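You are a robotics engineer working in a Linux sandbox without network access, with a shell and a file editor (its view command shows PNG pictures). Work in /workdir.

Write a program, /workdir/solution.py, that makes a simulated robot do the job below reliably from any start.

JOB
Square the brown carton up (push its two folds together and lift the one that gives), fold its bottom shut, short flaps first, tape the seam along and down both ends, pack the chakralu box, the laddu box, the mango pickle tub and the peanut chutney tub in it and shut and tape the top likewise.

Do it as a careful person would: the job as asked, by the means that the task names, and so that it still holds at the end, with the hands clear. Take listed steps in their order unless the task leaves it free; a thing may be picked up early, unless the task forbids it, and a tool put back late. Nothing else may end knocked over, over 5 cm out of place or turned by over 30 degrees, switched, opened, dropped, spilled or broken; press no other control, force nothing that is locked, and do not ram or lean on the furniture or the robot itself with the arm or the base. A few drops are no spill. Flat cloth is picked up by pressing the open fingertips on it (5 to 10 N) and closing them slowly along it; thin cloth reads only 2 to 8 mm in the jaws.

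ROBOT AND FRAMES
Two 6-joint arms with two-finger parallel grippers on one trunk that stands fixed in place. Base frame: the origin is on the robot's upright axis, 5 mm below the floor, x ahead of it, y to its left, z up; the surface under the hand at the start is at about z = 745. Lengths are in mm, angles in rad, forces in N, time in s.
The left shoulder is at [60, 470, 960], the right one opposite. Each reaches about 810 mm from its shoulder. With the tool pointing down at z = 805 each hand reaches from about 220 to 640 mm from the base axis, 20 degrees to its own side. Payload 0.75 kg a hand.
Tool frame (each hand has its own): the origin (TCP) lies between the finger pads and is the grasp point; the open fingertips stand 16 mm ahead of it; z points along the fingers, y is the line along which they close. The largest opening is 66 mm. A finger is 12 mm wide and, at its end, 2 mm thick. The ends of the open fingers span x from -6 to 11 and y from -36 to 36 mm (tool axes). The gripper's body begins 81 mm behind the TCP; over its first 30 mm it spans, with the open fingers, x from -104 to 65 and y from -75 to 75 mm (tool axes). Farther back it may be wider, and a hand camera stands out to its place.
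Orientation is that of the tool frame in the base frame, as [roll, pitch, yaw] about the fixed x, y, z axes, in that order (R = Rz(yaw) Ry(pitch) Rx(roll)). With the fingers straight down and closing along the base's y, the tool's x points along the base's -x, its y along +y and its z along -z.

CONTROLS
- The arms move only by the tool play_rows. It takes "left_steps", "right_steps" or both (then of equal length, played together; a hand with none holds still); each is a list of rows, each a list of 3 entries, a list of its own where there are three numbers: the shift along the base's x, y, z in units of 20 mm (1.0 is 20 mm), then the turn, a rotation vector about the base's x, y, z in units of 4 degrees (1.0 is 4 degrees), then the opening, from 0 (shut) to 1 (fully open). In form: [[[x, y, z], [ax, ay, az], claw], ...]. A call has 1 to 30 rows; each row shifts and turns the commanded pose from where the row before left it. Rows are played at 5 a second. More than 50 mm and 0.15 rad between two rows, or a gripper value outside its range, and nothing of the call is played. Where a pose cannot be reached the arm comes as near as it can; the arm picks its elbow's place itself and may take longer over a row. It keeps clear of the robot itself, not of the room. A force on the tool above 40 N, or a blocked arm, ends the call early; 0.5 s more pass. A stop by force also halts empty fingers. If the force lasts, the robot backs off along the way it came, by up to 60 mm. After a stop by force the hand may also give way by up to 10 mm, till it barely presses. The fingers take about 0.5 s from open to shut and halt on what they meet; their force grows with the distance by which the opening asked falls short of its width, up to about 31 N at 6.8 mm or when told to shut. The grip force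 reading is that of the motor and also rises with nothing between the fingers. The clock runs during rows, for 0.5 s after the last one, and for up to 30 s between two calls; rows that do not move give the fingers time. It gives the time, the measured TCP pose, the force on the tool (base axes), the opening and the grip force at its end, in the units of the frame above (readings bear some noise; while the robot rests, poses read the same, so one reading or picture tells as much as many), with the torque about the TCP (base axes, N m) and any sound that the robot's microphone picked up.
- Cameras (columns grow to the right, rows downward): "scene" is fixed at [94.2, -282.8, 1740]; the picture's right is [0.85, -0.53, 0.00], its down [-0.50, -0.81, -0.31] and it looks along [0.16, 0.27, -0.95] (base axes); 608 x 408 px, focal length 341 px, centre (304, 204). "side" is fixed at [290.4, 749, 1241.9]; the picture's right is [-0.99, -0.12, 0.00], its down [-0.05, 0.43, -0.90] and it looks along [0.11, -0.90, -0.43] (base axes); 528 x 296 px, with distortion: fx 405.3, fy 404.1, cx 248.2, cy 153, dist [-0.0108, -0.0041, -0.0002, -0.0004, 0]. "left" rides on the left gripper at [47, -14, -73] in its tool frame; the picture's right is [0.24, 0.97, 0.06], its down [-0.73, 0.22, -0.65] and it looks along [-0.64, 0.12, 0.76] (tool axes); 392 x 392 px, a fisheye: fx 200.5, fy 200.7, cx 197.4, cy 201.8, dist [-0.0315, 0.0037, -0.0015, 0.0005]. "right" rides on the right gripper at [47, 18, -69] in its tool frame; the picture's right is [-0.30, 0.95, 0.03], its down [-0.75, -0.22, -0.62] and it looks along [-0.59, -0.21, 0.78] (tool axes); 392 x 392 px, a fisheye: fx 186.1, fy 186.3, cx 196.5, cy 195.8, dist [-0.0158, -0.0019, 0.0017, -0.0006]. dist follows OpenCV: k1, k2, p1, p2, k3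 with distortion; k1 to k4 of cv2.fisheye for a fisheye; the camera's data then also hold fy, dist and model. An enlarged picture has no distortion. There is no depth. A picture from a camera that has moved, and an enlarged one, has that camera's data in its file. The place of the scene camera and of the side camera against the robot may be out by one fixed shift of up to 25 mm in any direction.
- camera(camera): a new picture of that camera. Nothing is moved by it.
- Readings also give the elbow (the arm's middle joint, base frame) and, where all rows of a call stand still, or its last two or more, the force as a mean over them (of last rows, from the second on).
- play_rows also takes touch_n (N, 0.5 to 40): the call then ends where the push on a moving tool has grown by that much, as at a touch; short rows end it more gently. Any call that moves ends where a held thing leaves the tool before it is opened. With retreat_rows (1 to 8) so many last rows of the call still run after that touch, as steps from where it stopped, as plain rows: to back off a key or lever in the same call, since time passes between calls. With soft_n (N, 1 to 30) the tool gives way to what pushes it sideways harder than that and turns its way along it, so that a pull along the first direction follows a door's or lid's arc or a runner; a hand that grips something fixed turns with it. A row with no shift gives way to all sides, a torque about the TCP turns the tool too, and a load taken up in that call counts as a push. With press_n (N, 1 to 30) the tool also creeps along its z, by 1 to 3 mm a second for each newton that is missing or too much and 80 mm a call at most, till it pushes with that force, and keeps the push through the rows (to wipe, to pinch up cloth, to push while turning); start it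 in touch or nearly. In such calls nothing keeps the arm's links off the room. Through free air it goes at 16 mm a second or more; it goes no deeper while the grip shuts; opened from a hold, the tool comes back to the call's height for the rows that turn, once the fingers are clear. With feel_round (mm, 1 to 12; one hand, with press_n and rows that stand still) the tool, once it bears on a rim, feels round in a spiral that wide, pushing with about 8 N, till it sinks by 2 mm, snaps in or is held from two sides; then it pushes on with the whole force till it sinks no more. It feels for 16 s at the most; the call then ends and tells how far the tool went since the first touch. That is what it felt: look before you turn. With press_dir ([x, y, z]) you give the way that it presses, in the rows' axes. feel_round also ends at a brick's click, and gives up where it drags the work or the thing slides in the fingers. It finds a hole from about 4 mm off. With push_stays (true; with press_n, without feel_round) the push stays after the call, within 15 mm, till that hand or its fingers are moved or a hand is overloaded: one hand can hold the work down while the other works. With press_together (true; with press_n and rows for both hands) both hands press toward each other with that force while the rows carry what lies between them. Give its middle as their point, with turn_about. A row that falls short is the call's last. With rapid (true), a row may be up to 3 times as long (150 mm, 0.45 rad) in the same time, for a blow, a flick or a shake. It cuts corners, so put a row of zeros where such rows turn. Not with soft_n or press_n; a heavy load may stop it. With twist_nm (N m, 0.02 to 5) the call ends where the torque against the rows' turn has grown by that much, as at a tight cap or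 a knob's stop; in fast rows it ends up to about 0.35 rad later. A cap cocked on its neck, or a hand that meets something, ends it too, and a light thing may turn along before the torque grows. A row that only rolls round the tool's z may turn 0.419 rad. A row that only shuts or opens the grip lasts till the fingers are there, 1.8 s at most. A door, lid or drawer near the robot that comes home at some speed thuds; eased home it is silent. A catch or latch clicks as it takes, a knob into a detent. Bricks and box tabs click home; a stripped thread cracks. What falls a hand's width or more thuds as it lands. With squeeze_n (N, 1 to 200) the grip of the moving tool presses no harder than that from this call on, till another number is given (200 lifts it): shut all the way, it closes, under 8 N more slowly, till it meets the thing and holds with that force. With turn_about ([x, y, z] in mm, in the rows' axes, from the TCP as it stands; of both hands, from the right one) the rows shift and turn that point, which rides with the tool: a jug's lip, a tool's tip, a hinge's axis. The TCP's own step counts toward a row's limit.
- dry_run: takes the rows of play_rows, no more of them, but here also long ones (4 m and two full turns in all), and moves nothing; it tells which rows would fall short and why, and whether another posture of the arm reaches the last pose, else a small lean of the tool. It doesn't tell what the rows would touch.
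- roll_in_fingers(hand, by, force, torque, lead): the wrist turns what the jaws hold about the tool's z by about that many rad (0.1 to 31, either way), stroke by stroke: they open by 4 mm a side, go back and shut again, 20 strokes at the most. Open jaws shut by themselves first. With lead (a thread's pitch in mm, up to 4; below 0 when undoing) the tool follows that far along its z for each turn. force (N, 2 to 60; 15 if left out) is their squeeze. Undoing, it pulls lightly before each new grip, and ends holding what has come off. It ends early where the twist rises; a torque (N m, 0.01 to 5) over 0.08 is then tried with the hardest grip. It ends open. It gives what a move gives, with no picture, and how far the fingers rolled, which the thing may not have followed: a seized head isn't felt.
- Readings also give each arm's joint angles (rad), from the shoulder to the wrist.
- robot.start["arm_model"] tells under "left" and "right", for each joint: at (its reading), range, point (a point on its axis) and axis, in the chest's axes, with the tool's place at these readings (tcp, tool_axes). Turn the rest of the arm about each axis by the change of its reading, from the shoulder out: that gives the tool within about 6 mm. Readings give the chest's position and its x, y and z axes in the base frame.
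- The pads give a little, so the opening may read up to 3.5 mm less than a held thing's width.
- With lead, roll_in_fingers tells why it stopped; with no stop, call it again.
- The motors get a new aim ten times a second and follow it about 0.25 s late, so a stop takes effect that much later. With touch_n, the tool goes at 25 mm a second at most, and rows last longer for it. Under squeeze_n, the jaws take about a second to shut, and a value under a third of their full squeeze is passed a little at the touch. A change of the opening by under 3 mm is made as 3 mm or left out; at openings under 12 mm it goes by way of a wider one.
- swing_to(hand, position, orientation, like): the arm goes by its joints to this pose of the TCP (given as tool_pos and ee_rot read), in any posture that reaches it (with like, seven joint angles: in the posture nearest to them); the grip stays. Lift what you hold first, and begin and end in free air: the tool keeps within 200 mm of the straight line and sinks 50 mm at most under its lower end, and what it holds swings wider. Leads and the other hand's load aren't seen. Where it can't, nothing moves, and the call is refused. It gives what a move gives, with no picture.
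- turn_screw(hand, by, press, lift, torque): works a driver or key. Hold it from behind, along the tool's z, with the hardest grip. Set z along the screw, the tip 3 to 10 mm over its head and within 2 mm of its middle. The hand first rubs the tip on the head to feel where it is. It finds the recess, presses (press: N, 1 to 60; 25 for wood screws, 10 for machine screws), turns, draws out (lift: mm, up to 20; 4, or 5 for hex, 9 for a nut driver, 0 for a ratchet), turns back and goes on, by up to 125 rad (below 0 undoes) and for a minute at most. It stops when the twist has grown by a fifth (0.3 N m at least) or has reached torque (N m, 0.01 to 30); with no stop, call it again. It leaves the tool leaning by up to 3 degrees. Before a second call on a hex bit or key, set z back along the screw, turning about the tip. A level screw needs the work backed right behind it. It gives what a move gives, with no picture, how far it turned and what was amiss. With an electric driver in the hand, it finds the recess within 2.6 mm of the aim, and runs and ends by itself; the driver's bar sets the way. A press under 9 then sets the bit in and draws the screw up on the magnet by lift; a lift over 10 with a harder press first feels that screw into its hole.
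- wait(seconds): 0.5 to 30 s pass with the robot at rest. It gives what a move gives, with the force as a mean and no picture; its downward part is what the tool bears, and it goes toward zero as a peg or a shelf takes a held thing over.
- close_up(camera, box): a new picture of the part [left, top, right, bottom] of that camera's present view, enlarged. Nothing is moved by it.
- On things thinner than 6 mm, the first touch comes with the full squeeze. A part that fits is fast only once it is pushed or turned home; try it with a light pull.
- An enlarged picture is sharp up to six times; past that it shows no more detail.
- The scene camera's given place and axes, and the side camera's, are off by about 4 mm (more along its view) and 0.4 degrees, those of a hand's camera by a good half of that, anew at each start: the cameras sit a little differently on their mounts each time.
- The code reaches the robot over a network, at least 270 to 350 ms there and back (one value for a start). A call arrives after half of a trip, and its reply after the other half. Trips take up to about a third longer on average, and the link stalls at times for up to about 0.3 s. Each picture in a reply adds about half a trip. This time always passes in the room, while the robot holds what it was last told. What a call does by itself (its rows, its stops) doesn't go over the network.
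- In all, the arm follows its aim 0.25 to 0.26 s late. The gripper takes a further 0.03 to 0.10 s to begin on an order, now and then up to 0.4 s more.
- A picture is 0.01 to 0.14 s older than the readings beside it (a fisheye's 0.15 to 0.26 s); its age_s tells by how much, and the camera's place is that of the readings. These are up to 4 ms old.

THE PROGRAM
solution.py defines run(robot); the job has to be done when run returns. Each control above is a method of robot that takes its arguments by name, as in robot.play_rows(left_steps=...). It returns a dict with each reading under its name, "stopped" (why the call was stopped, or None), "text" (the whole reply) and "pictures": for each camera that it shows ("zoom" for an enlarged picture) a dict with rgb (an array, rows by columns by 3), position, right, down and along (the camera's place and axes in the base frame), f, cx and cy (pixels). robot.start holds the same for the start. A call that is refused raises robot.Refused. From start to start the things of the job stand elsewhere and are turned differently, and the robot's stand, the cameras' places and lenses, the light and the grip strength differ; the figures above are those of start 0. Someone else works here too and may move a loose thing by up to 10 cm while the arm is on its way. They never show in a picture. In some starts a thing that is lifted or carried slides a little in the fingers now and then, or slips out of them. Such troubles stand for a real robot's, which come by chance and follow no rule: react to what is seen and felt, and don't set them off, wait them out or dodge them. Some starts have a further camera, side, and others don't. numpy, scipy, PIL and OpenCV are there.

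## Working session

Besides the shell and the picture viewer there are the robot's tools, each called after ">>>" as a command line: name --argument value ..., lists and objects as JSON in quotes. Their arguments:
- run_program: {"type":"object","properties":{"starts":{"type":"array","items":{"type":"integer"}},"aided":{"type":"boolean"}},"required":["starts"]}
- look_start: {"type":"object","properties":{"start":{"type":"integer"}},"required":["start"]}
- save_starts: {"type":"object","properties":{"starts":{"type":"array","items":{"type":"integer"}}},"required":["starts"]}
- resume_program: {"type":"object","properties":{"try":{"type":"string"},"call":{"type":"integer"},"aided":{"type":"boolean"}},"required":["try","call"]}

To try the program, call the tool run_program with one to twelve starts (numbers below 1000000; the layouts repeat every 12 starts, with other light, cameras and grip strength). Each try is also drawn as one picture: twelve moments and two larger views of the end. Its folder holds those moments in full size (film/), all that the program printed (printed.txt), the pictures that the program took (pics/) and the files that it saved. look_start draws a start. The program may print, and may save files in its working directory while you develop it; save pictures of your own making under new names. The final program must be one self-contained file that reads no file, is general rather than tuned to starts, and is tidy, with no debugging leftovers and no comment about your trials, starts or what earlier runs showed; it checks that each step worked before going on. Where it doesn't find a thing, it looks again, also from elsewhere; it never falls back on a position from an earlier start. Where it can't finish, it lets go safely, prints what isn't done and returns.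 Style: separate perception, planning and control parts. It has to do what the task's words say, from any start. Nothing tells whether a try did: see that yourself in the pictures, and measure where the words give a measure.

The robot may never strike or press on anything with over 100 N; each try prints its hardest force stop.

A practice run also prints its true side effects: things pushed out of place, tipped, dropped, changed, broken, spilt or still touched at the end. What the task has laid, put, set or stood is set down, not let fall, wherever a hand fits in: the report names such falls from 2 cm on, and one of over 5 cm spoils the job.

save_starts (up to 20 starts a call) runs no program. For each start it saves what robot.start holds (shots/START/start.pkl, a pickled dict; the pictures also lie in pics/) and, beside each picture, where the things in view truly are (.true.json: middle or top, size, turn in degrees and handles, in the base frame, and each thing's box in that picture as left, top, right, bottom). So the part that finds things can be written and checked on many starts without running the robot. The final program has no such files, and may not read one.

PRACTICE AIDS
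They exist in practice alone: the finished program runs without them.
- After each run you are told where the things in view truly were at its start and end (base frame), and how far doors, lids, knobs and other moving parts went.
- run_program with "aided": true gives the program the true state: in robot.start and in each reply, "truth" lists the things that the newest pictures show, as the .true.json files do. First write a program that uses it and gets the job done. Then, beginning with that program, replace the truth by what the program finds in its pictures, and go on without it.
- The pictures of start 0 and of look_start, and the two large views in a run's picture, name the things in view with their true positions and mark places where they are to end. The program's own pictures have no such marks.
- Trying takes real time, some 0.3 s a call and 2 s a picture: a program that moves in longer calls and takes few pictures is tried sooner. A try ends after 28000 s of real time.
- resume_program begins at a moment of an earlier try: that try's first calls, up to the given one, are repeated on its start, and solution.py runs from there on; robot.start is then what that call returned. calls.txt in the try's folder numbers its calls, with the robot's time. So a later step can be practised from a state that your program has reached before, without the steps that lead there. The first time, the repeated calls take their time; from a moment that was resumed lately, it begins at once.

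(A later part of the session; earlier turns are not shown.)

```bash
cd /workdir && cat src/plan.py src/ctl.py
```

```text
def box(centre, axes, half):
    return np.asarray(centre, float)[None], np.asarray(axes, float)[None], np.asarray(half, float)[None]


def join(*groups):
    return tuple(np.concatenate(x) for x in zip(*groups))


def box_distance(points, boxes):
    """Signed distance from each point to the nearest of the boxes."""
    centre, axes, half = boxes
    d = np.abs((points @ axes.transpose(1, 0, 2).reshape(3, -1)).reshape(points.shape[:-1] + (-1, 3)) - np.einsum('bi,bij->bj', centre, axes)) - half
    return (np.linalg.norm(np.maximum(d, 0), axis=-1) + np.minimum(d.max(-1), 0)).min(-1)


def gripper_balls(side, width):
    """The gripper as balls (x, y, z, radius) in the tool's frame."""
    fingers = ((12, 0, 5, 3.5, 1.5), (3, -3, 8, 5, 3.5), (-10, -6, 10, 7, 6.5), (-26, -9, 12, 10.5, 10), (-46, -14, 16, 14.5, 14), (-66, -14, 16, 14.5, 14))
    balls = [(x, s * (width / 2 + y), z, r) for z, x0, x1, r, y in fingers for x in (x0, x1) for s in (-1, 1)]
    balls += [(x, y, -87, 16) for x in (-14, 14) for y in (-61, -37, -12, 12, 37, 61)]
    balls += [(x, y, z, 17) for x, z in ((-97, -112), (-76, -121)) for y in (-8, 8)]
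    balls += [(50, -16 * side, -77, 16), (-48, 0, -125, 18), (0, 0, -120, 33), (0, 0, -155, 35), (0, 0, -195, 35)]
    return np.array(balls, float)


Choice = collections.namedtuple('Choice', 'score option path gap ease poses')


class Room:
    """What the arms have to keep clear of, and ways round it."""
    MARGIN = 14.0

    def __init__(self, hands):
        self.hands = hands
        self.things = {'base': box((0, 0, 740), np.eye(3), (188, 700, 95))}
        self.random = np.random.default_rng(0)

    @staticmethod
    def body(hand, q, grip=None):
        """Centres (postures x balls x 3) and radii of the balls that make up an arm and its load."""
        tcp, R, elbow = hand.arm.frames(np.atleast_2d(q))
        balls = np.vstack([gripper_balls(hand.arm.side, max(hand.width, 66 * hand.grip) if grip is None else 66 * grip), hand.cargo])
        wrist = tcp - R[:, :, 2] * Arm.HAND
        links = [wrist + (elbow - wrist) * t for t in (0.12, 0.26, 0.4, 0.55, 0.7, 0.85, 1.0)] + [elbow + (hand.arm.shoulder - elbow) * t for t in (0.2, 0.4)]
        centres = np.concatenate([tcp[:, None] + balls[:, :3] @ R.transpose(0, 2, 1), np.stack(links, 1)], 1)
        return centres + hand.base, np.r_[balls[:, 3], [40.0] * len(links)]

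    def gaps(self, hand, q, skip=(), grip=None, other=None):
        """Distances (postures x things) to the things not skipped and to the other arm."""
        centres, radii = self.body(hand, q, grip)
        gaps = [box_distance(centres, b) for name, b in self.things.items() if name not in skip]
        if 'arm' not in skip:
            mate = self.hands[hand is self.hands[0]]
            there, sizes = self.body(mate, mate.aim if other is None else other)
            square = (centres ** 2).sum(-1)[:, :, None] + (there ** 2).sum(-1)[:, None] - 2 * centres @ there.transpose(0, 2, 1)
            gaps.append((np.sqrt(np.maximum(square, 0)) - sizes).min(-1) - 8)
        gaps = [(gap - radii).min(-1) for gap in gaps]
        if hand.level:
            gaps.append(55 - 100 * np.abs(hand.arm.frames(np.atleast_2d(q))[1][:, 2, 2]))
        return np.column_stack(gaps)

    def clearance(self, *what, **how):
        return self.gaps(*what, **how).min(1)

    def follow(self, hand, poses, q):
        """Joint angles along straight moves through the poses, or None if the arm cannot make them."""
        path = [q]
        for a, b in zip(poses, poses[1:]):
            w = rotvec(b[1] @ a[1].T)
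            n = max(1, math.ceil(max(np.linalg.norm(b[0] - a[0]) / 20, np.linalg.norm(w) / 0.1)))
            for k in range(1, n + 1):
                q = hand.solve(a[0] + (b[0] - a[0]) * k / n, from_rotvec(w * k / n) @ a[1], path[-1])
                if q is None or np.abs(q - path[-1]).max() > 0.45 or abs(q[4]) < 0.12:
                    return None
                path.append(q)

    def postures(self, hand, poses):
        """Every way for the arm to pass through the poses."""
        first = [q for q in hand.arm.solutions(poses[0][0] - hand.base, poses[0][1]) if hand.arm.margin(q - hand.offset) > 0.05]
        return [path for path in (self.follow(hand, poses, q) for q in first) if path is not None]

    def choose(self, hand, build, options, skip=('carton',), judge=None):
        """Of the options (arguments of build, with their costs) the one whose poses the arm passes best, and its way through them."""
        best = None
        for option, cost in sorted(options.items(), key=lambda item: item[1]):
            if best and best[0] > 22 - cost:
                break
            poses = build(*option)
            for path in self.postures(hand, poses):
                grip = poses[0][2]
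                gap = judge(path) if judge else min(self.clearance(hand, path, skip + ('arm',), grip).min(), self.clearance(hand, path[0], (), grip).min())
                ease = min(0.35, min(hand.arm.margin(q) for q in path), np.abs(path[:, 4]).min(), path[:, 2].min() - 0.6)
                score = min(gap, 12) + 30 * ease - 0.5 * np.abs(path[0] - hand.aim).sum() - cost
                if best is None or score > best[0]:
                    best = Choice(score, option, path, gap, ease, poses)
        if best is None:
            raise Failed('the %s hand cannot reach %s' % (hand.name, np.round(poses[-1][0])))
        log('choose', hand.name, best[1], 'gap %.0f ease %.2f' % best[3:5], np.degrees(best[2][0]).round(), np.degrees(best[2][-1]).round(), nearest(self, hand, best[2], skip) if best[3] < 8 else '')
        return best

    def route(self, hand, goal):
        """Corners of a free way through the joints' space from the present aim to the goal."""
        start = hand.aim
        ends = np.minimum(self.gaps(hand, np.array([start, goal])) - 1.0, self.MARGIN)
        weight = vec(600, 600, 450, 200, 220, 120)

        def free(a, b):
            q = np.linspace(a, b, 2 + int(np.linalg.norm((b - a) * weight) / 15))
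            near = np.array([np.linalg.norm((q - end) * weight, axis=1) for end in (start, goal)])
            need = np.minimum((ends[:, None] + 0.1 * near[..., None]).min(0), self.MARGIN)
            return all((self.gaps(hand, q[k::3]) >= need[k::3]).all() for k in range(min(3, len(q))))

        def shorten(path):
            out = [path[0]]
            while len(path) > 1:
                k = next((k for k in range(len(path) - 1, 1, -1) if free(path[0], path[k])), 1)
                path = path[k:]
                out.append(path[0])
            return out

        if free(start, goal):
            return [goal]
        low = np.maximum(np.minimum(start, goal) - vec(0.5, 0.8, 0.6, 0.5, 0.6, 0.4), np.maximum(Arm.LOW + 0.12, vec(-9, -0.9, 0.5, -9, -9, -9)))
        high = np.minimum(np.maximum(start, goal) + vec(0.3, 0.1, 0.6, 0.5, 0.6, 0.4), np.minimum(Arm.HIGH - 0.12, vec(9, 9, 2.6, 9, 9, 9)))
        trees = [[(start, None)], [(goal, None)]]
        for _ in range(600):
            target = self.random.uniform(low, high)
            reached = 0
            for tree in trees:
                node = min(tree, key=lambda n: np.linalg.norm((n[0] - target) * weight))
                for part in (1.0, 0.4, 0.15):
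                    q = node[0] + (target - node[0]) * part
                    if free(node[0], q):
                        tree.append((q, node))
                        reached += part == 1.0
                        break
            if reached == 2:
                halves = [[], []]
                for half, tree in zip(halves, trees):
                    node = tree[-1]
                    while node:
                        half.append(node[0])
                        node = node[1]
                path = shorten(halves[0][::-1] + halves[1][1:])
                for _ in range(2):
                    path = shorten([a + (b - a) * k / 4 for a, b in zip(path, path[1:]) for k in range(4)] + [path[-1]])[::-1]
                return path[1:]
        raise Failed('no free way for the %s arm' % hand.name)
class Failed(Exception):
    pass


class Hand:
    """One arm: its calibration, the aim in true joint angles, and the pose that the robot was last given."""
    FRICTION = np.radians([0.17, 0.48, 0.42, 0.16, 0.29, 0.18])
    FRICTION_PER_NM = np.radians([0.0, 0.093, 0.0, 0.1, 0.0, 0.0])
    SAG_PER_NM = np.radians([0.0, 0.175, 0.125, 0.52, 0.25, 0.9])
    GIVE_PER_NM = np.radians([0.45, 0.55, 0.42, 1.7, 0.9, 3.0])

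    def __init__(self, name, reply):
        self.name = name
        self.arm = Arm(name)
        self.offset = np.zeros(6)
        self.base = np.zeros(3)
        self.lens = np.zeros(6)
        self.load = np.zeros(3), 0.0
        self.cargo = np.zeros((0, 4))
        self.level = False
        self.read(reply)
        self.aim = self.joints.copy()
        self.told = self.arm.fk(self.joints - 0.77 * self.SAG_PER_NM * self.arm.gravity(self.joints))
        self.grip = min(1.0, self.width / 66.0)
        self.slack = np.zeros(6)
        self.bias = np.zeros(6)

    def read(self, reply):
        self.joints = joints_of(reply, self.name)
        fine = self.arm.ik(*pose_of(reply, self.name), self.joints)
        if fine is not None and np.abs(fine - self.joints).max() < 0.01:
            self.joints = fine
        self.width = reply[self.name + '_gripper_width']
        self.force = np.array(reply.get(self.name + '_mean force', reply[self.name + '_ft_force']), float)

    def place(self, q):
        p, R = self.arm.fk(q)
        return p + self.base, R

    def solve(self, p, R, near=None):
        q = self.arm.ik(p - self.base, R, self.aim if near is None else near)
        return None if q is None or self.arm.margin(q - self.offset) < 0.03 else q

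    @property
    def pose(self):
        return self.place(self.joints + self.offset)

    @property
    def goal(self):
        return self.place(self.aim)

    def against(self, q, point, force):
        """Joint angles to aim at, so that the arm stands at q while this force acts on it at the point."""
        _, _, points, axes = self.arm.chain(q)
        return q - self.GIVE_PER_NM * (np.cross(point - self.base - points, force / 1000) * axes).sum(1)

    def command(self, q):
        self.slack = np.clip(self.slack + (q - self.aim) / math.radians(0.12), -1, 1)
        self.aim = q
        own, carried = self.arm.gravity(q), self.arm.carrying(q, *self.load)
        friction = self.FRICTION + self.FRICTION_PER_NM * np.abs(own + carried)
        return self.arm.fk(q - self.offset + friction * self.slack - self.SAG_PER_NM * own - self.GIVE_PER_NM * carried - self.bias)


class Rig:
    ROWS = 30

    def __init__(self, robot):
        self.robot = robot
        self.left, self.right = self.hands = [Hand(h, robot.start) for h in HANDS]
        self.room = Room(self.hands)

    def read(self, reply):
        self.last = reply
        for hand in self.hands:
            hand.read(reply)

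    def wait(self, seconds=0.5):
        self.read(self.robot.wait(seconds=seconds))

    def play(self, paths, **options):
        """Plays lists of (true joint angles, grip), one list a hand. True if it ran to its end."""
        count = max(len(path) for path in paths.values())
        rows = {hand: [] for hand in paths}
        for i in range(count):
            steps = {}
            for hand, path in paths.items():
                q, hand.grip = path[min(i, len(path) - 1)]
                p, R = hand.command(q)
                steps[hand] = p - hand.told[0], rotvec(R @ hand.told[1].T)
                hand.told = p, R
            parts = max(1, math.ceil(max(max(np.linalg.norm(d) / 48, np.linalg.norm(w) / 0.145) for d, w in steps.values())))
            for hand, (d, w) in steps.items():
                rows[hand] += [[(d / 20 / parts).tolist(), (np.degrees(w) / 4 / parts).tolist(), float(hand.grip)]] * parts
        total = len(next(iter(rows.values())))
        size = math.ceil(total / math.ceil(total / self.ROWS))
        for i in range(0, total, size):
            self.read(self.robot.play_rows(**{hand.name + '_steps': r[i:i + size] for hand, r in rows.items()}, **options))
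            if self.last['stopped'] or 'out of reach' in self.last['text']:
                for hand in paths:
                    hand.told = pose_of(self.last, hand.name)
                    hand.aim = hand.joints + hand.offset
                return False
        return True

    def trace(self, ways, speed=120.0, turn=30.0, **options):
        """Moves the tools on straight lines through way points (place, axes[, grip]); the hands pass their points together."""
        paths = {hand: [] for hand in ways}
        state = {hand: (*hand.goal, hand.grip, hand.aim) for hand in ways}
        for i in range(max(len(w) for w in ways.values())):
            ends = {hand: w[min(i, len(w) - 1)] for hand, w in ways.items()}
            n = max(max(np.linalg.norm(e[0] - state[h][0]) / speed, np.degrees(np.linalg.norm(rotvec(e[1] @ state[h][1].T))) / turn) for h, e in ends.items())
            n = max(1, math.ceil(5 * n - 0.01))
            for hand, end in ends.items():
                p, R, grip, q = state[hand]
                grip = end[2] if len(end) > 2 else grip
                w = rotvec(end[1] @ R.T)
                for k in range(1, n + 1):
                    q = hand.solve(p + (end[0] - p) * k / n, from_rotvec(w * k / n) @ R, q)
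                    if q is None:
                        raise Failed('the %s hand cannot reach %s' % (hand.name, np.round(end[0])))
                    paths[hand].append((q, grip))
                state[hand] = end[0], end[1], grip, q
        return self.play(paths, **options)

    def move(self, goals, **options):
        return self.trace({hand: [g] for hand, g in goals.items()}, **options)

    def swing(self, goals, rate=6.0):
        """Moves by the joints to the given joint angles."""
        n = max(2, math.ceil(max(np.degrees(np.abs(q - hand.aim) * vec(1.8, 1.8, 1.4, 1, 1, 1)).max() for hand, q in goals.items()) / rate))
        return self.play({hand: [(hand.aim + (q - hand.aim) * k / n, hand.grip) for k in range(1, n + 1)] for hand, q in goals.items()})

    def travel(self, hand, goal, rate=6.0):
        """Takes one arm to the given joint angles by a free way."""
        path, last = [], hand.aim
        for q in self.room.route(hand, goal):
            n = max(2, math.ceil(np.degrees(np.abs(q - last) * vec(1.8, 1.8, 1.4, 1, 1, 1)).max() / rate))
            path += [last + (q - last) * k / n for k in range(1, n + 1)]
            last = q
        while path:
            straight = [abs(q[4]) < 0.2 or q[2] < 0.4 for q in path]
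            n = next((k for k, s in enumerate(straight) if s != straight[0]), len(path))
            if straight[0]:
                n = min(n + 1, len(path))
                done = self.leap(hand, path[n - 1])
            else:
                done = self.play({hand: [(q, hand.grip) for q in path[:n]]})
            if not done or np.abs(hand.joints + hand.offset - path[n - 1]).max() > 0.3:
                raise Failed('the %s arm was stopped on its way' % hand.name)
            path = path[n:]

    def leap(self, hand, q):
        """Passes a straight wrist or elbow, where rows would not tell the joints which way to go."""
        p, R = hand.command(q)
        self.read(self.robot.swing_to(hand=hand.name, position=p.tolist(), orientation=Rotation.from_matrix(R).as_euler('xyz').tolist(), like=np.insert(q - hand.offset, 2, 0.0).tolist()))
        hand.told = p, R
        return not self.last['stopped']

    def begin(self, hand, build, options, **how):
        """Picks the best of the options, goes to the first of its poses and returns it."""
        choice = self.room.choose(hand, build, options, **how)
        if choice.poses[0][2] != hand.grip:
            self.jaws({hand: choice.poses[0][2]})
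        self.travel(hand, choice.path[0])
        return choice.option

    def park(self, hand):
        self.travel(hand, np.radians([10, -25, 110, 0, 75, 0]))

    def arrive(self, goals, within=1.0, tries=3, **options):
        """In free air: moves to the goals, and makes the same move again, corrected, till the tools do get there."""
        start = {hand: hand.goal for hand in goals}
        self.move(goals, **options)
        for _ in range(tries - 1):
            off = [h for h in goals if np.linalg.norm(h.pose[0] - h.goal[0]) > within]
            if not off:
                return
            for hand in off:
                hand.bias = hand.bias + np.clip(hand.joints + hand.offset - hand.aim, -0.03, 0.03)
            self.trace({hand: [start[hand], start[hand], goals[hand]] for hand in off}, **options)

    def jaws(self, grips, **options):
        return self.play({hand: [(hand.aim, g)] * 3 for hand, g in grips.items()}, **options)


DOWN = tool_axes((0, 0, -1), (0, 1, 0))
```

```bash
cd /workdir && cat src/job.py src/e_sq.py
```

```text
def sin(deg):
    return math.sin(math.radians(deg))


def cos(deg):
    return math.cos(math.radians(deg))


def best_of(plan, cases, enough):
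    """The first plan that scores enough, or else the best one; a plan begins with its score."""
    best, failure = None, None
    for case in cases:
        try:
            made = plan(*case)
        except Failed as error:
            failure = error
            continue
        if best is None or made[0] > best[0]:
            best = made
        if best[0] >= enough:
            break
    if best is None:
        raise failure
    log('best_of', case, '%.0f' % best[0])
    return best


def options(*choices, price=0.7):
    """Every combination of the choices; a later value of a choice costs a little more."""
    return {tuple(v for _, v in picks): price * sum(k for k, _ in picks) for picks in itertools.product(*map(enumerate, choices))}


def beside_flap(hinge, angle, radius, off):
    """Distance from the carton's middle, and height, of a point that far up a flap and that far off its outer side."""
    return hinge[0] - radius * sin(angle) + off * cos(angle), hinge[1] + radius * cos(angle) + off * sin(angle)


END_HINGE, SIDE_HINGE = (LENGTH / 2 + CARD / 2, SHORT_HINGE), (WIDTH / 2 + CARD / 2, LONG_HINGE)
END, SIDE = LENGTH / 2 + CARD, WIDTH / 2 + CARD
X = vec(1, 0, 0)
HEAD_ON = 0.24


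class Job:
    def __init__(self, rig, eyes):
        self.rig, self.eyes, self.room = rig, eyes, rig.room
        self.left, self.right = rig.hands

    def look(self, expect=None):
        self.carton = self.eyes.carton(expect or self.carton)
        self.room.things['carton'] = self.carton.solids()
        return self.carton

    def carry(self, goals):
        """Takes the carton between both hands' fingertips to the first of the goals (place, yaw, roll about its length) that the hands have room for."""
        rig, start = self.rig, self.carton
        panels = carton_panels(start.skew, start.flaps)
        index, places, _ = edge_samples(panels[2], 25)
        rim = panels[0][index] + np.einsum('nij,nj->ni', panels[1][index], places)
        lying = rot(UP, -start.yaw) @ start.axes
        others = join(*[b for name, b in self.room.things.items() if name not in ('carton', 'table')])

        def way(place, yaw, roll, lift):
            frames = [start]
            for t in np.linspace(0, 1, 3 + abs(roll) // 10):
                axes = rot(UP, start.yaw + (yaw - start.yaw) * t * t) @ rot(X, roll * t) @ lying
                xy = start.origin[:2] + (place - start.origin[:2]) * min(1.0, 2 * t)
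                frames.append(Frame((*xy, self.table + lift - (rim @ axes[2]).min()), axes))
            return frames + [frames[-1].shifted(-lift * UP)]

        def clasp(hand, frames, pair, down, away):
            side, spot = -hand.arm.side, np.clip(frames[0].axes[2] + frames[-1].axes[2], -1, 1)[1:] * (34, 27 - 18 * abs(sin(pair)))
            poses = []
            for frame, gap in zip(frames[:1] + frames + frames[-1:], [22] + [-10] * len(frames) + [20]):
                closing = frame.axes @ vec(0, cos(pair), sin(pair))
                across = np.cross(closing, frame.axes[:, 0])
                lean = np.clip((away * np.cross(UP, frame.axes[:, 0]) - down * UP) @ across, -down, down)
                R = tool_axes(-side * frame.axes[:, 0] + across * lean, closing)
                corner = vec(np.clip(-30 * side * R[:, 0] @ frame.axes[:, 0], -6, 6), 0, 16)
                poses.append((frame.point((side * (END + gap), *spot)) - R @ corner, R, 1.0))
            return poses

        def plan(place, yaw, roll):
            room, frames = max(((min(10, min(box_distance(f.point(rim), others).min() for f in frames[2:])), frames)
                                for frames in (way(place, yaw, roll, lift) for lift in ((14, 45, 70) if roll else (0,)))), key=lambda item: item[0])
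            chosen = {}
            for hand in rig.hands[::-1]:
                leans = (HEAD_ON,) if roll or hand is self.left else (0.8, 1.2)
                chosen[hand] = self.room.choose(hand, lambda *how: clasp(hand, frames, *how), options((0, 180, -20, 160, 20, 200, -40, 140, 40, 220)[:10 if roll else 2], leans, (0.2, 0.0), price=0.3))
            return min(room, *[min(c.gap, 60 * c.ease) for c in chosen.values()]), frames[-1], chosen

        _, end, chosen = best_of(plan, goals, enough=7)
        for hand, choice in chosen.items():
            if hand.grip < 1: rig.park(hand); rig.jaws({hand: 1.0})
            rig.travel(hand, choice.path[0])
        rig.move({h: c.poses[1] for h, c in chosen.items()}, speed=30)
        rig.trace({h: c.poses[2:-1] for h, c in chosen.items()}, speed=40, turn=18)
        rig.move({h: c.poses[-1] for h, c in chosen.items()}, speed=30)
        end = Carton(end.origin, end.axes, 90.0, start.flaps)
        self.look(end.flipped() if end.axes[2, 2] < -0.5 else end)

    def fold_short_flaps(self):
        """Folds both short flaps right in and holds them there till they have lost their spring."""
        rig, top = self.rig, self.carton.upright()
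        first = min(0.0, *self.carton.flaps[0, 1::2])

        def at(hand, angle, off, sign, sway):
            side, lean = -hand.arm.side, np.interp(angle, [-80, 0, 135], [60, 42, 20])
            u, z = beside_flap(END_HINGE, angle, np.interp(angle, [-80, 0, 135], [52, 38, 33]), 3.8 + off)
            return top.tool((side * u, 0, z), (-side * sin(lean), sway, -cos(lean)), (sign, 0, 0))

        def fold(hand, *how):
            p, R, grip = at(hand, first, 8, *how)
            outside = p - hand.arm.side * top.axes[:, 0] * (8 - 35 * sin(first)), R, grip
            return [outside] + [at(hand, a, -4 * (a > 100), *how) for a in np.linspace(first, 135, 13)]

        how = {h: rig.begin(h, lambda *o: fold(h, *o), options((1, -1), (0, 0.15, -0.15, 0.3, -0.3))) for h in rig.hands}
        rig.trace({h: fold(h, *how[h])[1:] for h in how}, speed=30)
        rig.wait(25)
        self.look()
        rig.trace({h: [at(h, a, off, *how[h]) for a, off in ((120, 0), (105, 0), (90, 0), (60, 0), (60, 25))] for h in how}, speed=30)
        self.look()

    def fold_far_flap(self):
        """The right hand wedges the short flaps down and holds the carton by them; the left one folds the far flap."""
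        rig, top = self.rig, self.carton.upright()

        def push(angle, off, sign, sway):
            v, z = beside_flap(SIDE_HINGE, angle, 62, 4.8 + off)
            return top.tool((-80, v, z), (0.8, np.interp(angle, [0, 60], [-0.25, 0]) + sway, -0.6), (0, sign, 0))

        def wedge(z, grip=0.9):
            return top.tool((0, -29, z), (0, 0.1, -1), (1, 0, 0), grip)

        how = rig.begin(self.left, lambda *o: [push(0, 15, *o)] + [push(a, 0, *o) for a in range(0, 91, 15)], options((1, -1), (0, -0.15, -0.3)))
        rig.begin(self.right, lambda: [wedge(110), wedge(24)], {(): 0})
        rig.move({self.right: wedge(60)}, speed=50); show(rig, 'wedge', self.right)
        for z in (44, 32, 21):
            rig.move({self.right: wedge(z)}, speed=15); show(rig, 'wedge', self.right); self.look()
        rig.jaws({self.right: 1.0}); show(rig, 'wedge', self.right); self.look()
        if 5 < self.carton.flaps[0, 1::2].min() < 85: raise Failed("wedge")
        rig.trace({self.left: [push(a, 0, *how) for a in range(0, 41, 10)]}, speed=12); show(rig); self.look()
        rig.trace({self.left: [push(a, 0, *how) for a in range(50, 91, 10)] + [push(90, -15, *how)]}, speed=12); show(rig); self.look()
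        rig.jaws({self.right: 0.4})
        rig.move({self.right: wedge(150, 0.4)})
        rig.wait(15)
        rig.trace({self.left: [push(a, 0, *how) for a in (90, 75, 60, 45)] + [push(45, 20, *how)]}, speed=40)
        self.look()

    def fold_near_flap(self):
        """The left hand braces the far wall; the right one folds the near flap."""
        rig, top = self.rig, self.carton.upright()

        def push(angle, off, sign, u):
            v, z = beside_flap(SIDE_HINGE, angle, np.interp(angle, [10, 45], [35, 62]), 6.8 + off)
            return top.tool((u, -v, z), (0, 0.6, -0.8), (sign, 0, 0), 1.0)

        def brace(gap, sign, sway):
            return top.tool((-50, SIDE + 1 + gap, 43), (0.72, sway, -0.55), (0, sign, 0))

        how = rig.begin(self.right, lambda *o: [push(0, 15, *o)] + [push(a, 0, *o) for a in range(0, 91, 15)], options((1, -1), (-50,)))
        held = rig.begin(self.left, lambda *o: [brace(20, *o), brace(-1, *o)], options((1, -1), (-0.45, -0.35)))
        rig.move({self.left: brace(0, *held), self.right: push(0, 0, *how)}, speed=30)
        gap = 0.0
        for angle, off in [(a, 0) for a in range(10, 91, 10)] + [(90, -15)]:
            gap = np.clip(gap - (self.left.pose[0] - brace(0, *held)[0]) @ top.axes[:, 1], -25, 3)
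            rig.move({self.right: push(angle, off, *how), self.left: brace(gap, *held)}, speed=8)
        rig.wait(15)
        rig.trace({self.right: [push(a, 0, *how) for a in (90, 75, 60, 45)] + [push(45, 25, *how)], self.left: [brace(20, *held)]}, speed=30)
        self.look()

    def take_gun(self):
        """Grips the gun's handle from above and rolls the gun upright on the table before lifting it."""
        rig, hand = self.rig, self.right
        gun = self.gun = self.eyes.gun()
        self.room.things['gun'] = gun.solids()
        grasp = gun.point(Gun.GRIP)
        cargo = Gun.balls()
        cargo[:, :3] = (cargo[:, :3] - Gun.GRIP) @ Gun.HELD

        def build(sign, skew, turn, ahead, across):
            poses = [(grasp + z * UP, gun.axes @ rot(UP, skew) @ Gun.HELD, 0.7) for z in (60, 0)]
            for roll in range(10, 91, 10):
                t = roll / 90
                axes = gun.axes @ rot(UP, skew + turn * t) @ rot((0, 1, 0), 20 * sin(roll)) @ rot(X, sign * roll)
                height = self.table - ((Gun.feet() - Gun.GRIP) @ axes[2]).min() + 3 * max(0, roll - 70)
                poses.append((vec(grasp[0] + ahead * t, grasp[1] + across * t, height), axes @ Gun.HELD, 0.0))
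            return poses

        def judge(path):
            bare = self.room.clearance(hand, path, ('gun',)).min() + 8
            hand.cargo = cargo
            laden = self.room.clearance(hand, path, ('gun', 'table')).min()
            hand.cargo = cargo[:0]
            return min(bare, laden)

        how = rig.begin(hand, build, options((1, -1), (0, 14, -14), (0, 30, -30), (0, -60, 60, -120), (0, -60, 60)), judge=judge)
        self.gun_way = poses = build(*how)
        rig.move({hand: poses[1]}, speed=60)
        rig.jaws({hand: 0.0}, squeeze_n=200); show(rig, 'shut', hand)
        hand.load = (Gun.MASS - Gun.GRIP) @ Gun.HELD, 0.6 * Gun.WEIGHT
        rig.trace({hand: poses[2:]}, speed=60, turn=20)
        hand.load, hand.cargo, hand.level = (hand.load[0], Gun.WEIGHT), cargo, True
        del self.room.things['gun']
        self.gun_lifted = hand.aim

    def lay_gun_down(self):
        rig, hand, poses = self.rig, self.right, self.gun_way
        rig.travel(hand, self.gun_lifted)
        hand.load, hand.cargo, hand.level = (hand.load[0], 0.6 * Gun.WEIGHT), hand.cargo[:0], False
        rig.trace({hand: [(p, R) for p, R, _ in poses[:0:-1]]}, speed=60, turn=20)
        hand.load = np.zeros(3), 0.0
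        rig.jaws({hand: 0.7})
        rig.move({hand: poses[0]}, speed=60)
        self.gun = self.eyes.gun()
        self.room.things['gun'] = self.gun.solids()

    def tape(self):
        rig, top, L, R = self.rig, self.carton.upright(), self.left, self.right
        W, H = END + 12, LONG_HINGE + CARD / 2 + 12
        ready = [(W + 30, 10, 143, 0, 0)]
        wall = [(W, 10, 143, 0, 0), (W, 10, 143, 5, 0)] + [(W, z, p, 5, -1.7) for z, p in ((13, 145), (24, 154), (35, 162), (47, 165))] + [(W, 47, 165, 0, 0)]
        first = [(W + 3, 60, 140, 0, 0), (114, 72, 105, 0, 0), (104, H + 3, 84, 0, 0)]
        first += [(u, H, 82, 0.7, 5) for u in (102, 85, 65, 45)]
        second = [(u, H, 80, 0.7, 5) for u in (20, -10, -40, -70, -95)] + [(-115, H, 80, 0.7, 4), (-W - 10, 56, 78, 0, 1), (-W - 8, 48, 55, 0, 0), (-W - 2, 44, 30, 0, 0)]
        second += [(-W, z, 28, -5, 1.5) for z in (50, 38, 26, 14)] + [(-W - 5, 12, 30, 0, 0), (-W - 20, 30, 45, 0, 0), (-W - 20, 140, 70, 0, 0)]
        seat = Frame(-Gun.GRIP @ Gun.HELD, Gun.HELD.T)

        def poses(track):
            out, q = [], vec(0.5, 0, 2, 0, -0.8, 0)
            for u, z, pitch, fu, fz in track:
                roller, force = top.point((u, 0, z)), top.axes @ vec(fu, 0, fz)
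                axes = top.axes @ rot((0, 1, 0), pitch) @ rot(X, 90) @ seat.axes.T
                p = roller - axes @ seat.point(Gun.ROLLER)
                q = R.solve(p, axes @ rot(UP, -3.5e-3 * np.cross(roller - p, force) @ axes[:, 2]), q)
                out.append((*R.place(R.against(q, roller, force)), 0.0))
            return out

        def hold(z, grip, sign):
            return top.tool((-75, 0, z), (0.85, -0.3, -0.43), (0.33 * sign, 0.94 * sign, 0), grip)

        def pin(z, sign):
            return top.tool((-45, 52, z), (0.3, -0.68, -0.67), (0.91 * sign, 0.4 * sign, 0))

        def go(track):
            for t, pose in zip(track, poses(track)):
                if not rig.move({R: pose}, speed=20, turn=12): raise Failed('stop')
                gshow(self, np.round(t[:3]))

        brace = lambda gap, sign, down: top.tool((-END - gap, 0, 28), (1, 0, -down), (0, sign, 0), 1.0)
        rig.begin(R, lambda: poses(ready + wall + first + second), {(): 0})
        how = rig.begin(L, lambda *o: [brace(20, *o), brace(-5, *o)], options((1, -1), (0.6, 0.9, 0.3)))
        top = self.look().upright()
        tool = Frame(*R.pose)
        gun = self.eyes.held_gun(Gun(tool.point(seat.origin), tool.axes @ seat.axes))
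        seat = Frame(tool.local(gun.origin), tool.axes.T @ gun.axes)
        mark(self, 'ready')
        rig.move({L: brace(3, *how)}, speed=30)
        go(ready + wall)
        rig.move({L: brace(20, *how)}, speed=30); top = self.look().upright()
        sign, = rig.begin(L, lambda s: [hold(115, 0.8, s), hold(50, 0.5, s), hold(80, 0.5, s), pin(75, s), pin(50, s)], options((1, -1)))
        rig.trace({L: [hold(80, 0.8, sign), hold(60, 0.6, sign), hold(20, 0.5, sign)]}, speed=30); show(rig, '', L)
        top = self.look().upright()
        go(first)
        rig.move({L: hold(90, 0.5, sign)}, speed=30)
        if self.look().flaps[0].min() < 80: return
        rig.move({L: pin(85, sign)}); rig.move({L: pin(12, sign)}, speed=30); show(rig, '', L)
        log('gaps', [round(self.room.clearance(R, q, ('carton',))[0]) for q in self.room.follow(R, poses(first[-1:] + second), R.aim)])
        self.look(); mark(self, 'half')
        go(second)
        rig.move({L: pin(100, sign)}); self.eyes.carton(self.carton, 'side'); self.look()

    def pack(self, name, column, row):
        """Sets one of the goods down in the carton. The tool leans, so that its camera passes over a long flap and its fingers reach in under a short one."""
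        rig, top = self.rig, self.carton.upright()
        good = self.eyes.good(name)
        self.room.things[name] = good.solids()
        hand = min(rig.hands, key=lambda h: np.linalg.norm(good.origin - h.arm.shoulder))
        length, width, height = good.size
        held = Frame((0, -4 if good.is_round else 4, height / 2 + 3), rot(X, 26) @ tool_axes(-UP, -X))

        def pick(turn):
            axes = good.axes @ rot(UP, turn)
            return [(good.origin + axes @ held.origin + z * UP, axes @ held.axes, 1.0) for z in (50, 0)]

        def put(grip):
            poses, away = [], hand.arm.side
            for part, u, v, z in ((0, 15, 0, 190), (0, 20, 0, 150), (0.3, 34, 0.85, 95), (0.8, 54, 1, 45), (1, 65, 1, 15), (1, 66, 1, 0)):
                lean = 18 * part * column or (0 if column else away * (14 - 10 * part))
                axes = rot((0, 1, 0), -lean) @ rot(UP, 90 - 90 * row)
                rest = -SHORT_HINGE + CARD * (abs(column) - 0.5) + np.abs(axes[2]) @ (width, length, height) / 2
                middle = vec(column * u, row * (min(36, WIDTH / 2 - length / 2 - 4) - 20 * (1 - v)), rest + z)
                poses.append((top.point(middle + axes @ held.origin), top.axes @ axes @ held.axes, grip))
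            return poses

        self.room.choose(hand, lambda: put(0.85), {(): 0})
        turn, = rig.begin(hand, pick, options(range(0, 360, 30) if good.is_round else (90, -90), price=0), skip=(name,))
        rig.arrive({hand: (pick(turn)[1][0] + 22 * UP, pick(turn)[1][1])}, speed=50); show(rig, 'over', hand)
        rig.move({hand: pick(turn)[1]}, speed=40); show(rig, 'at', hand)
        rig.jaws({hand: 0.0}, squeeze_n=10); rig.wait(); show(rig, 'shut', hand); log(rig.last[hand.name + '_grasp_force'])
        del self.room.things[name]
        hand.load = held.local(np.zeros(3)), 1.2
        hand.cargo = np.array([(*held.local(vec(0, y, 0)), 34) for y in ((length - width) / 2, (width - length) / 2)])
        rig.move({hand: pick(turn)[0][:2]}, speed=50); self.eyes.good(name)
        rig.begin(hand, lambda: put(0.0), {(): 0}, skip=('carton', 'table')); self.eyes.good(name); show(rig, 'above', hand)
        for pose in put(0.0)[1:]:
            rig.move({hand: pose}, speed=40); show(rig, 'in', hand)
        self.look(); self.eyes.good(name); rig.robot.camera(camera='side')
        rig.jaws({hand: 1.0})
        hand.load, hand.cargo = (np.zeros(3), 0.0), hand.cargo[:0]
        rig.trace({hand: put(1.0)[-2::-1]}, speed=60)
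        self.look(); log('    local', self.carton.upright().local(self.eyes.good(name).origin))
def run(robot):
    robot, rig = boot(robot); L, Rt = rig.hands
    F = rot(UP, -79.4); o = vec(446, 51, 741.8); u, v = F[:, 0], F[:, 1]
    dz = {-1: 0.35, 1: 2.96}
    def tip(pu, pz, side, lean=30):
        d = -side * u * math.sin(math.radians(lean)) - UP * math.cos(math.radians(lean))
        R = tool_axes(d, -u)
        return o + u * pu - 15 * v + UP * (pz + dz[side]) - d * 16, R, 0.0
    def where(tag):
        log(tag, *[x for h, s in ((L, -1), (Rt, 1)) for x in (F.T @ (h.pose[0] + 16 * h.pose[1][:, 2] - o) - UP * dz[s], h.force)])
    def look(tag):
        where(tag); zoom(robot, 'side', o + u * 50 + 70 * UP, 170); cshow(robot)
    rig.move({L: tip(-128, 80, -1), Rt: tip(274, 80, 1)})
    zl, zr = 2, 7.5
    rig.move({L: tip(-128, zl, -1), Rt: tip(274, zr, 1)}, speed=60)
    rig.arrive({L: tip(-116, zl, -1), Rt: tip(265, zr, 1)}, speed=20, within=0.5); where('level')
    rig.move({L: tip(-108, zl, -1), Rt: tip(255, zr, 1)}, speed=20); where('touch')
    rig.move({L: tip(-95, zl, -1), Rt: tip(232, zr + 12, 1)}, speed=20); where('squeezed')
    def arc(t, down=0):
        s = np.interp(t, [5, 20, 50, 80], [28, 16, 6, 0]); a = math.radians(t)
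        return tip(shift(t) + 110 + 150 * math.cos(a) + 1.5 - s, 150 * math.sin(a) + 3 - down, 1)
    shift = lambda t: np.interp(t, [30, 80], [0, 60])
    def stop(t):
        return tip(shift(t) - 111 + np.interp(t, [5, 20, 50, 80], [16, 8, 2, 0]), zl, -1, np.interp(t, [30, 80], [30, 37]))
    ts = np.arange(10, 86, 5)
    rig.trace({Rt: [arc(a) for a in ts], L: [stop(a) for a in ts]}, speed=40); look('arc 85')
    rig.move({Rt: arc(85, 18)}, speed=40); where('pressed')
    rig.trace({L: [tip(-90, 30, -1), tip(-220, 120, -1)]}); look('left off')
    mark(rig, 'sq')
    rig.trace({Rt: [arc(a, np.interp(a, [95, 115], [18, 6])) for a in range(90, 126, 5)]}, speed=40); look('125')
    rig.trace({Rt: [arc(a, -6) for a in (125, 120, 115, 110, 105, 100)] + [arc(100, -30)]}, speed=30); look('off')
    rig.wait(10); look('later')
    mark(rig, 'open')
```

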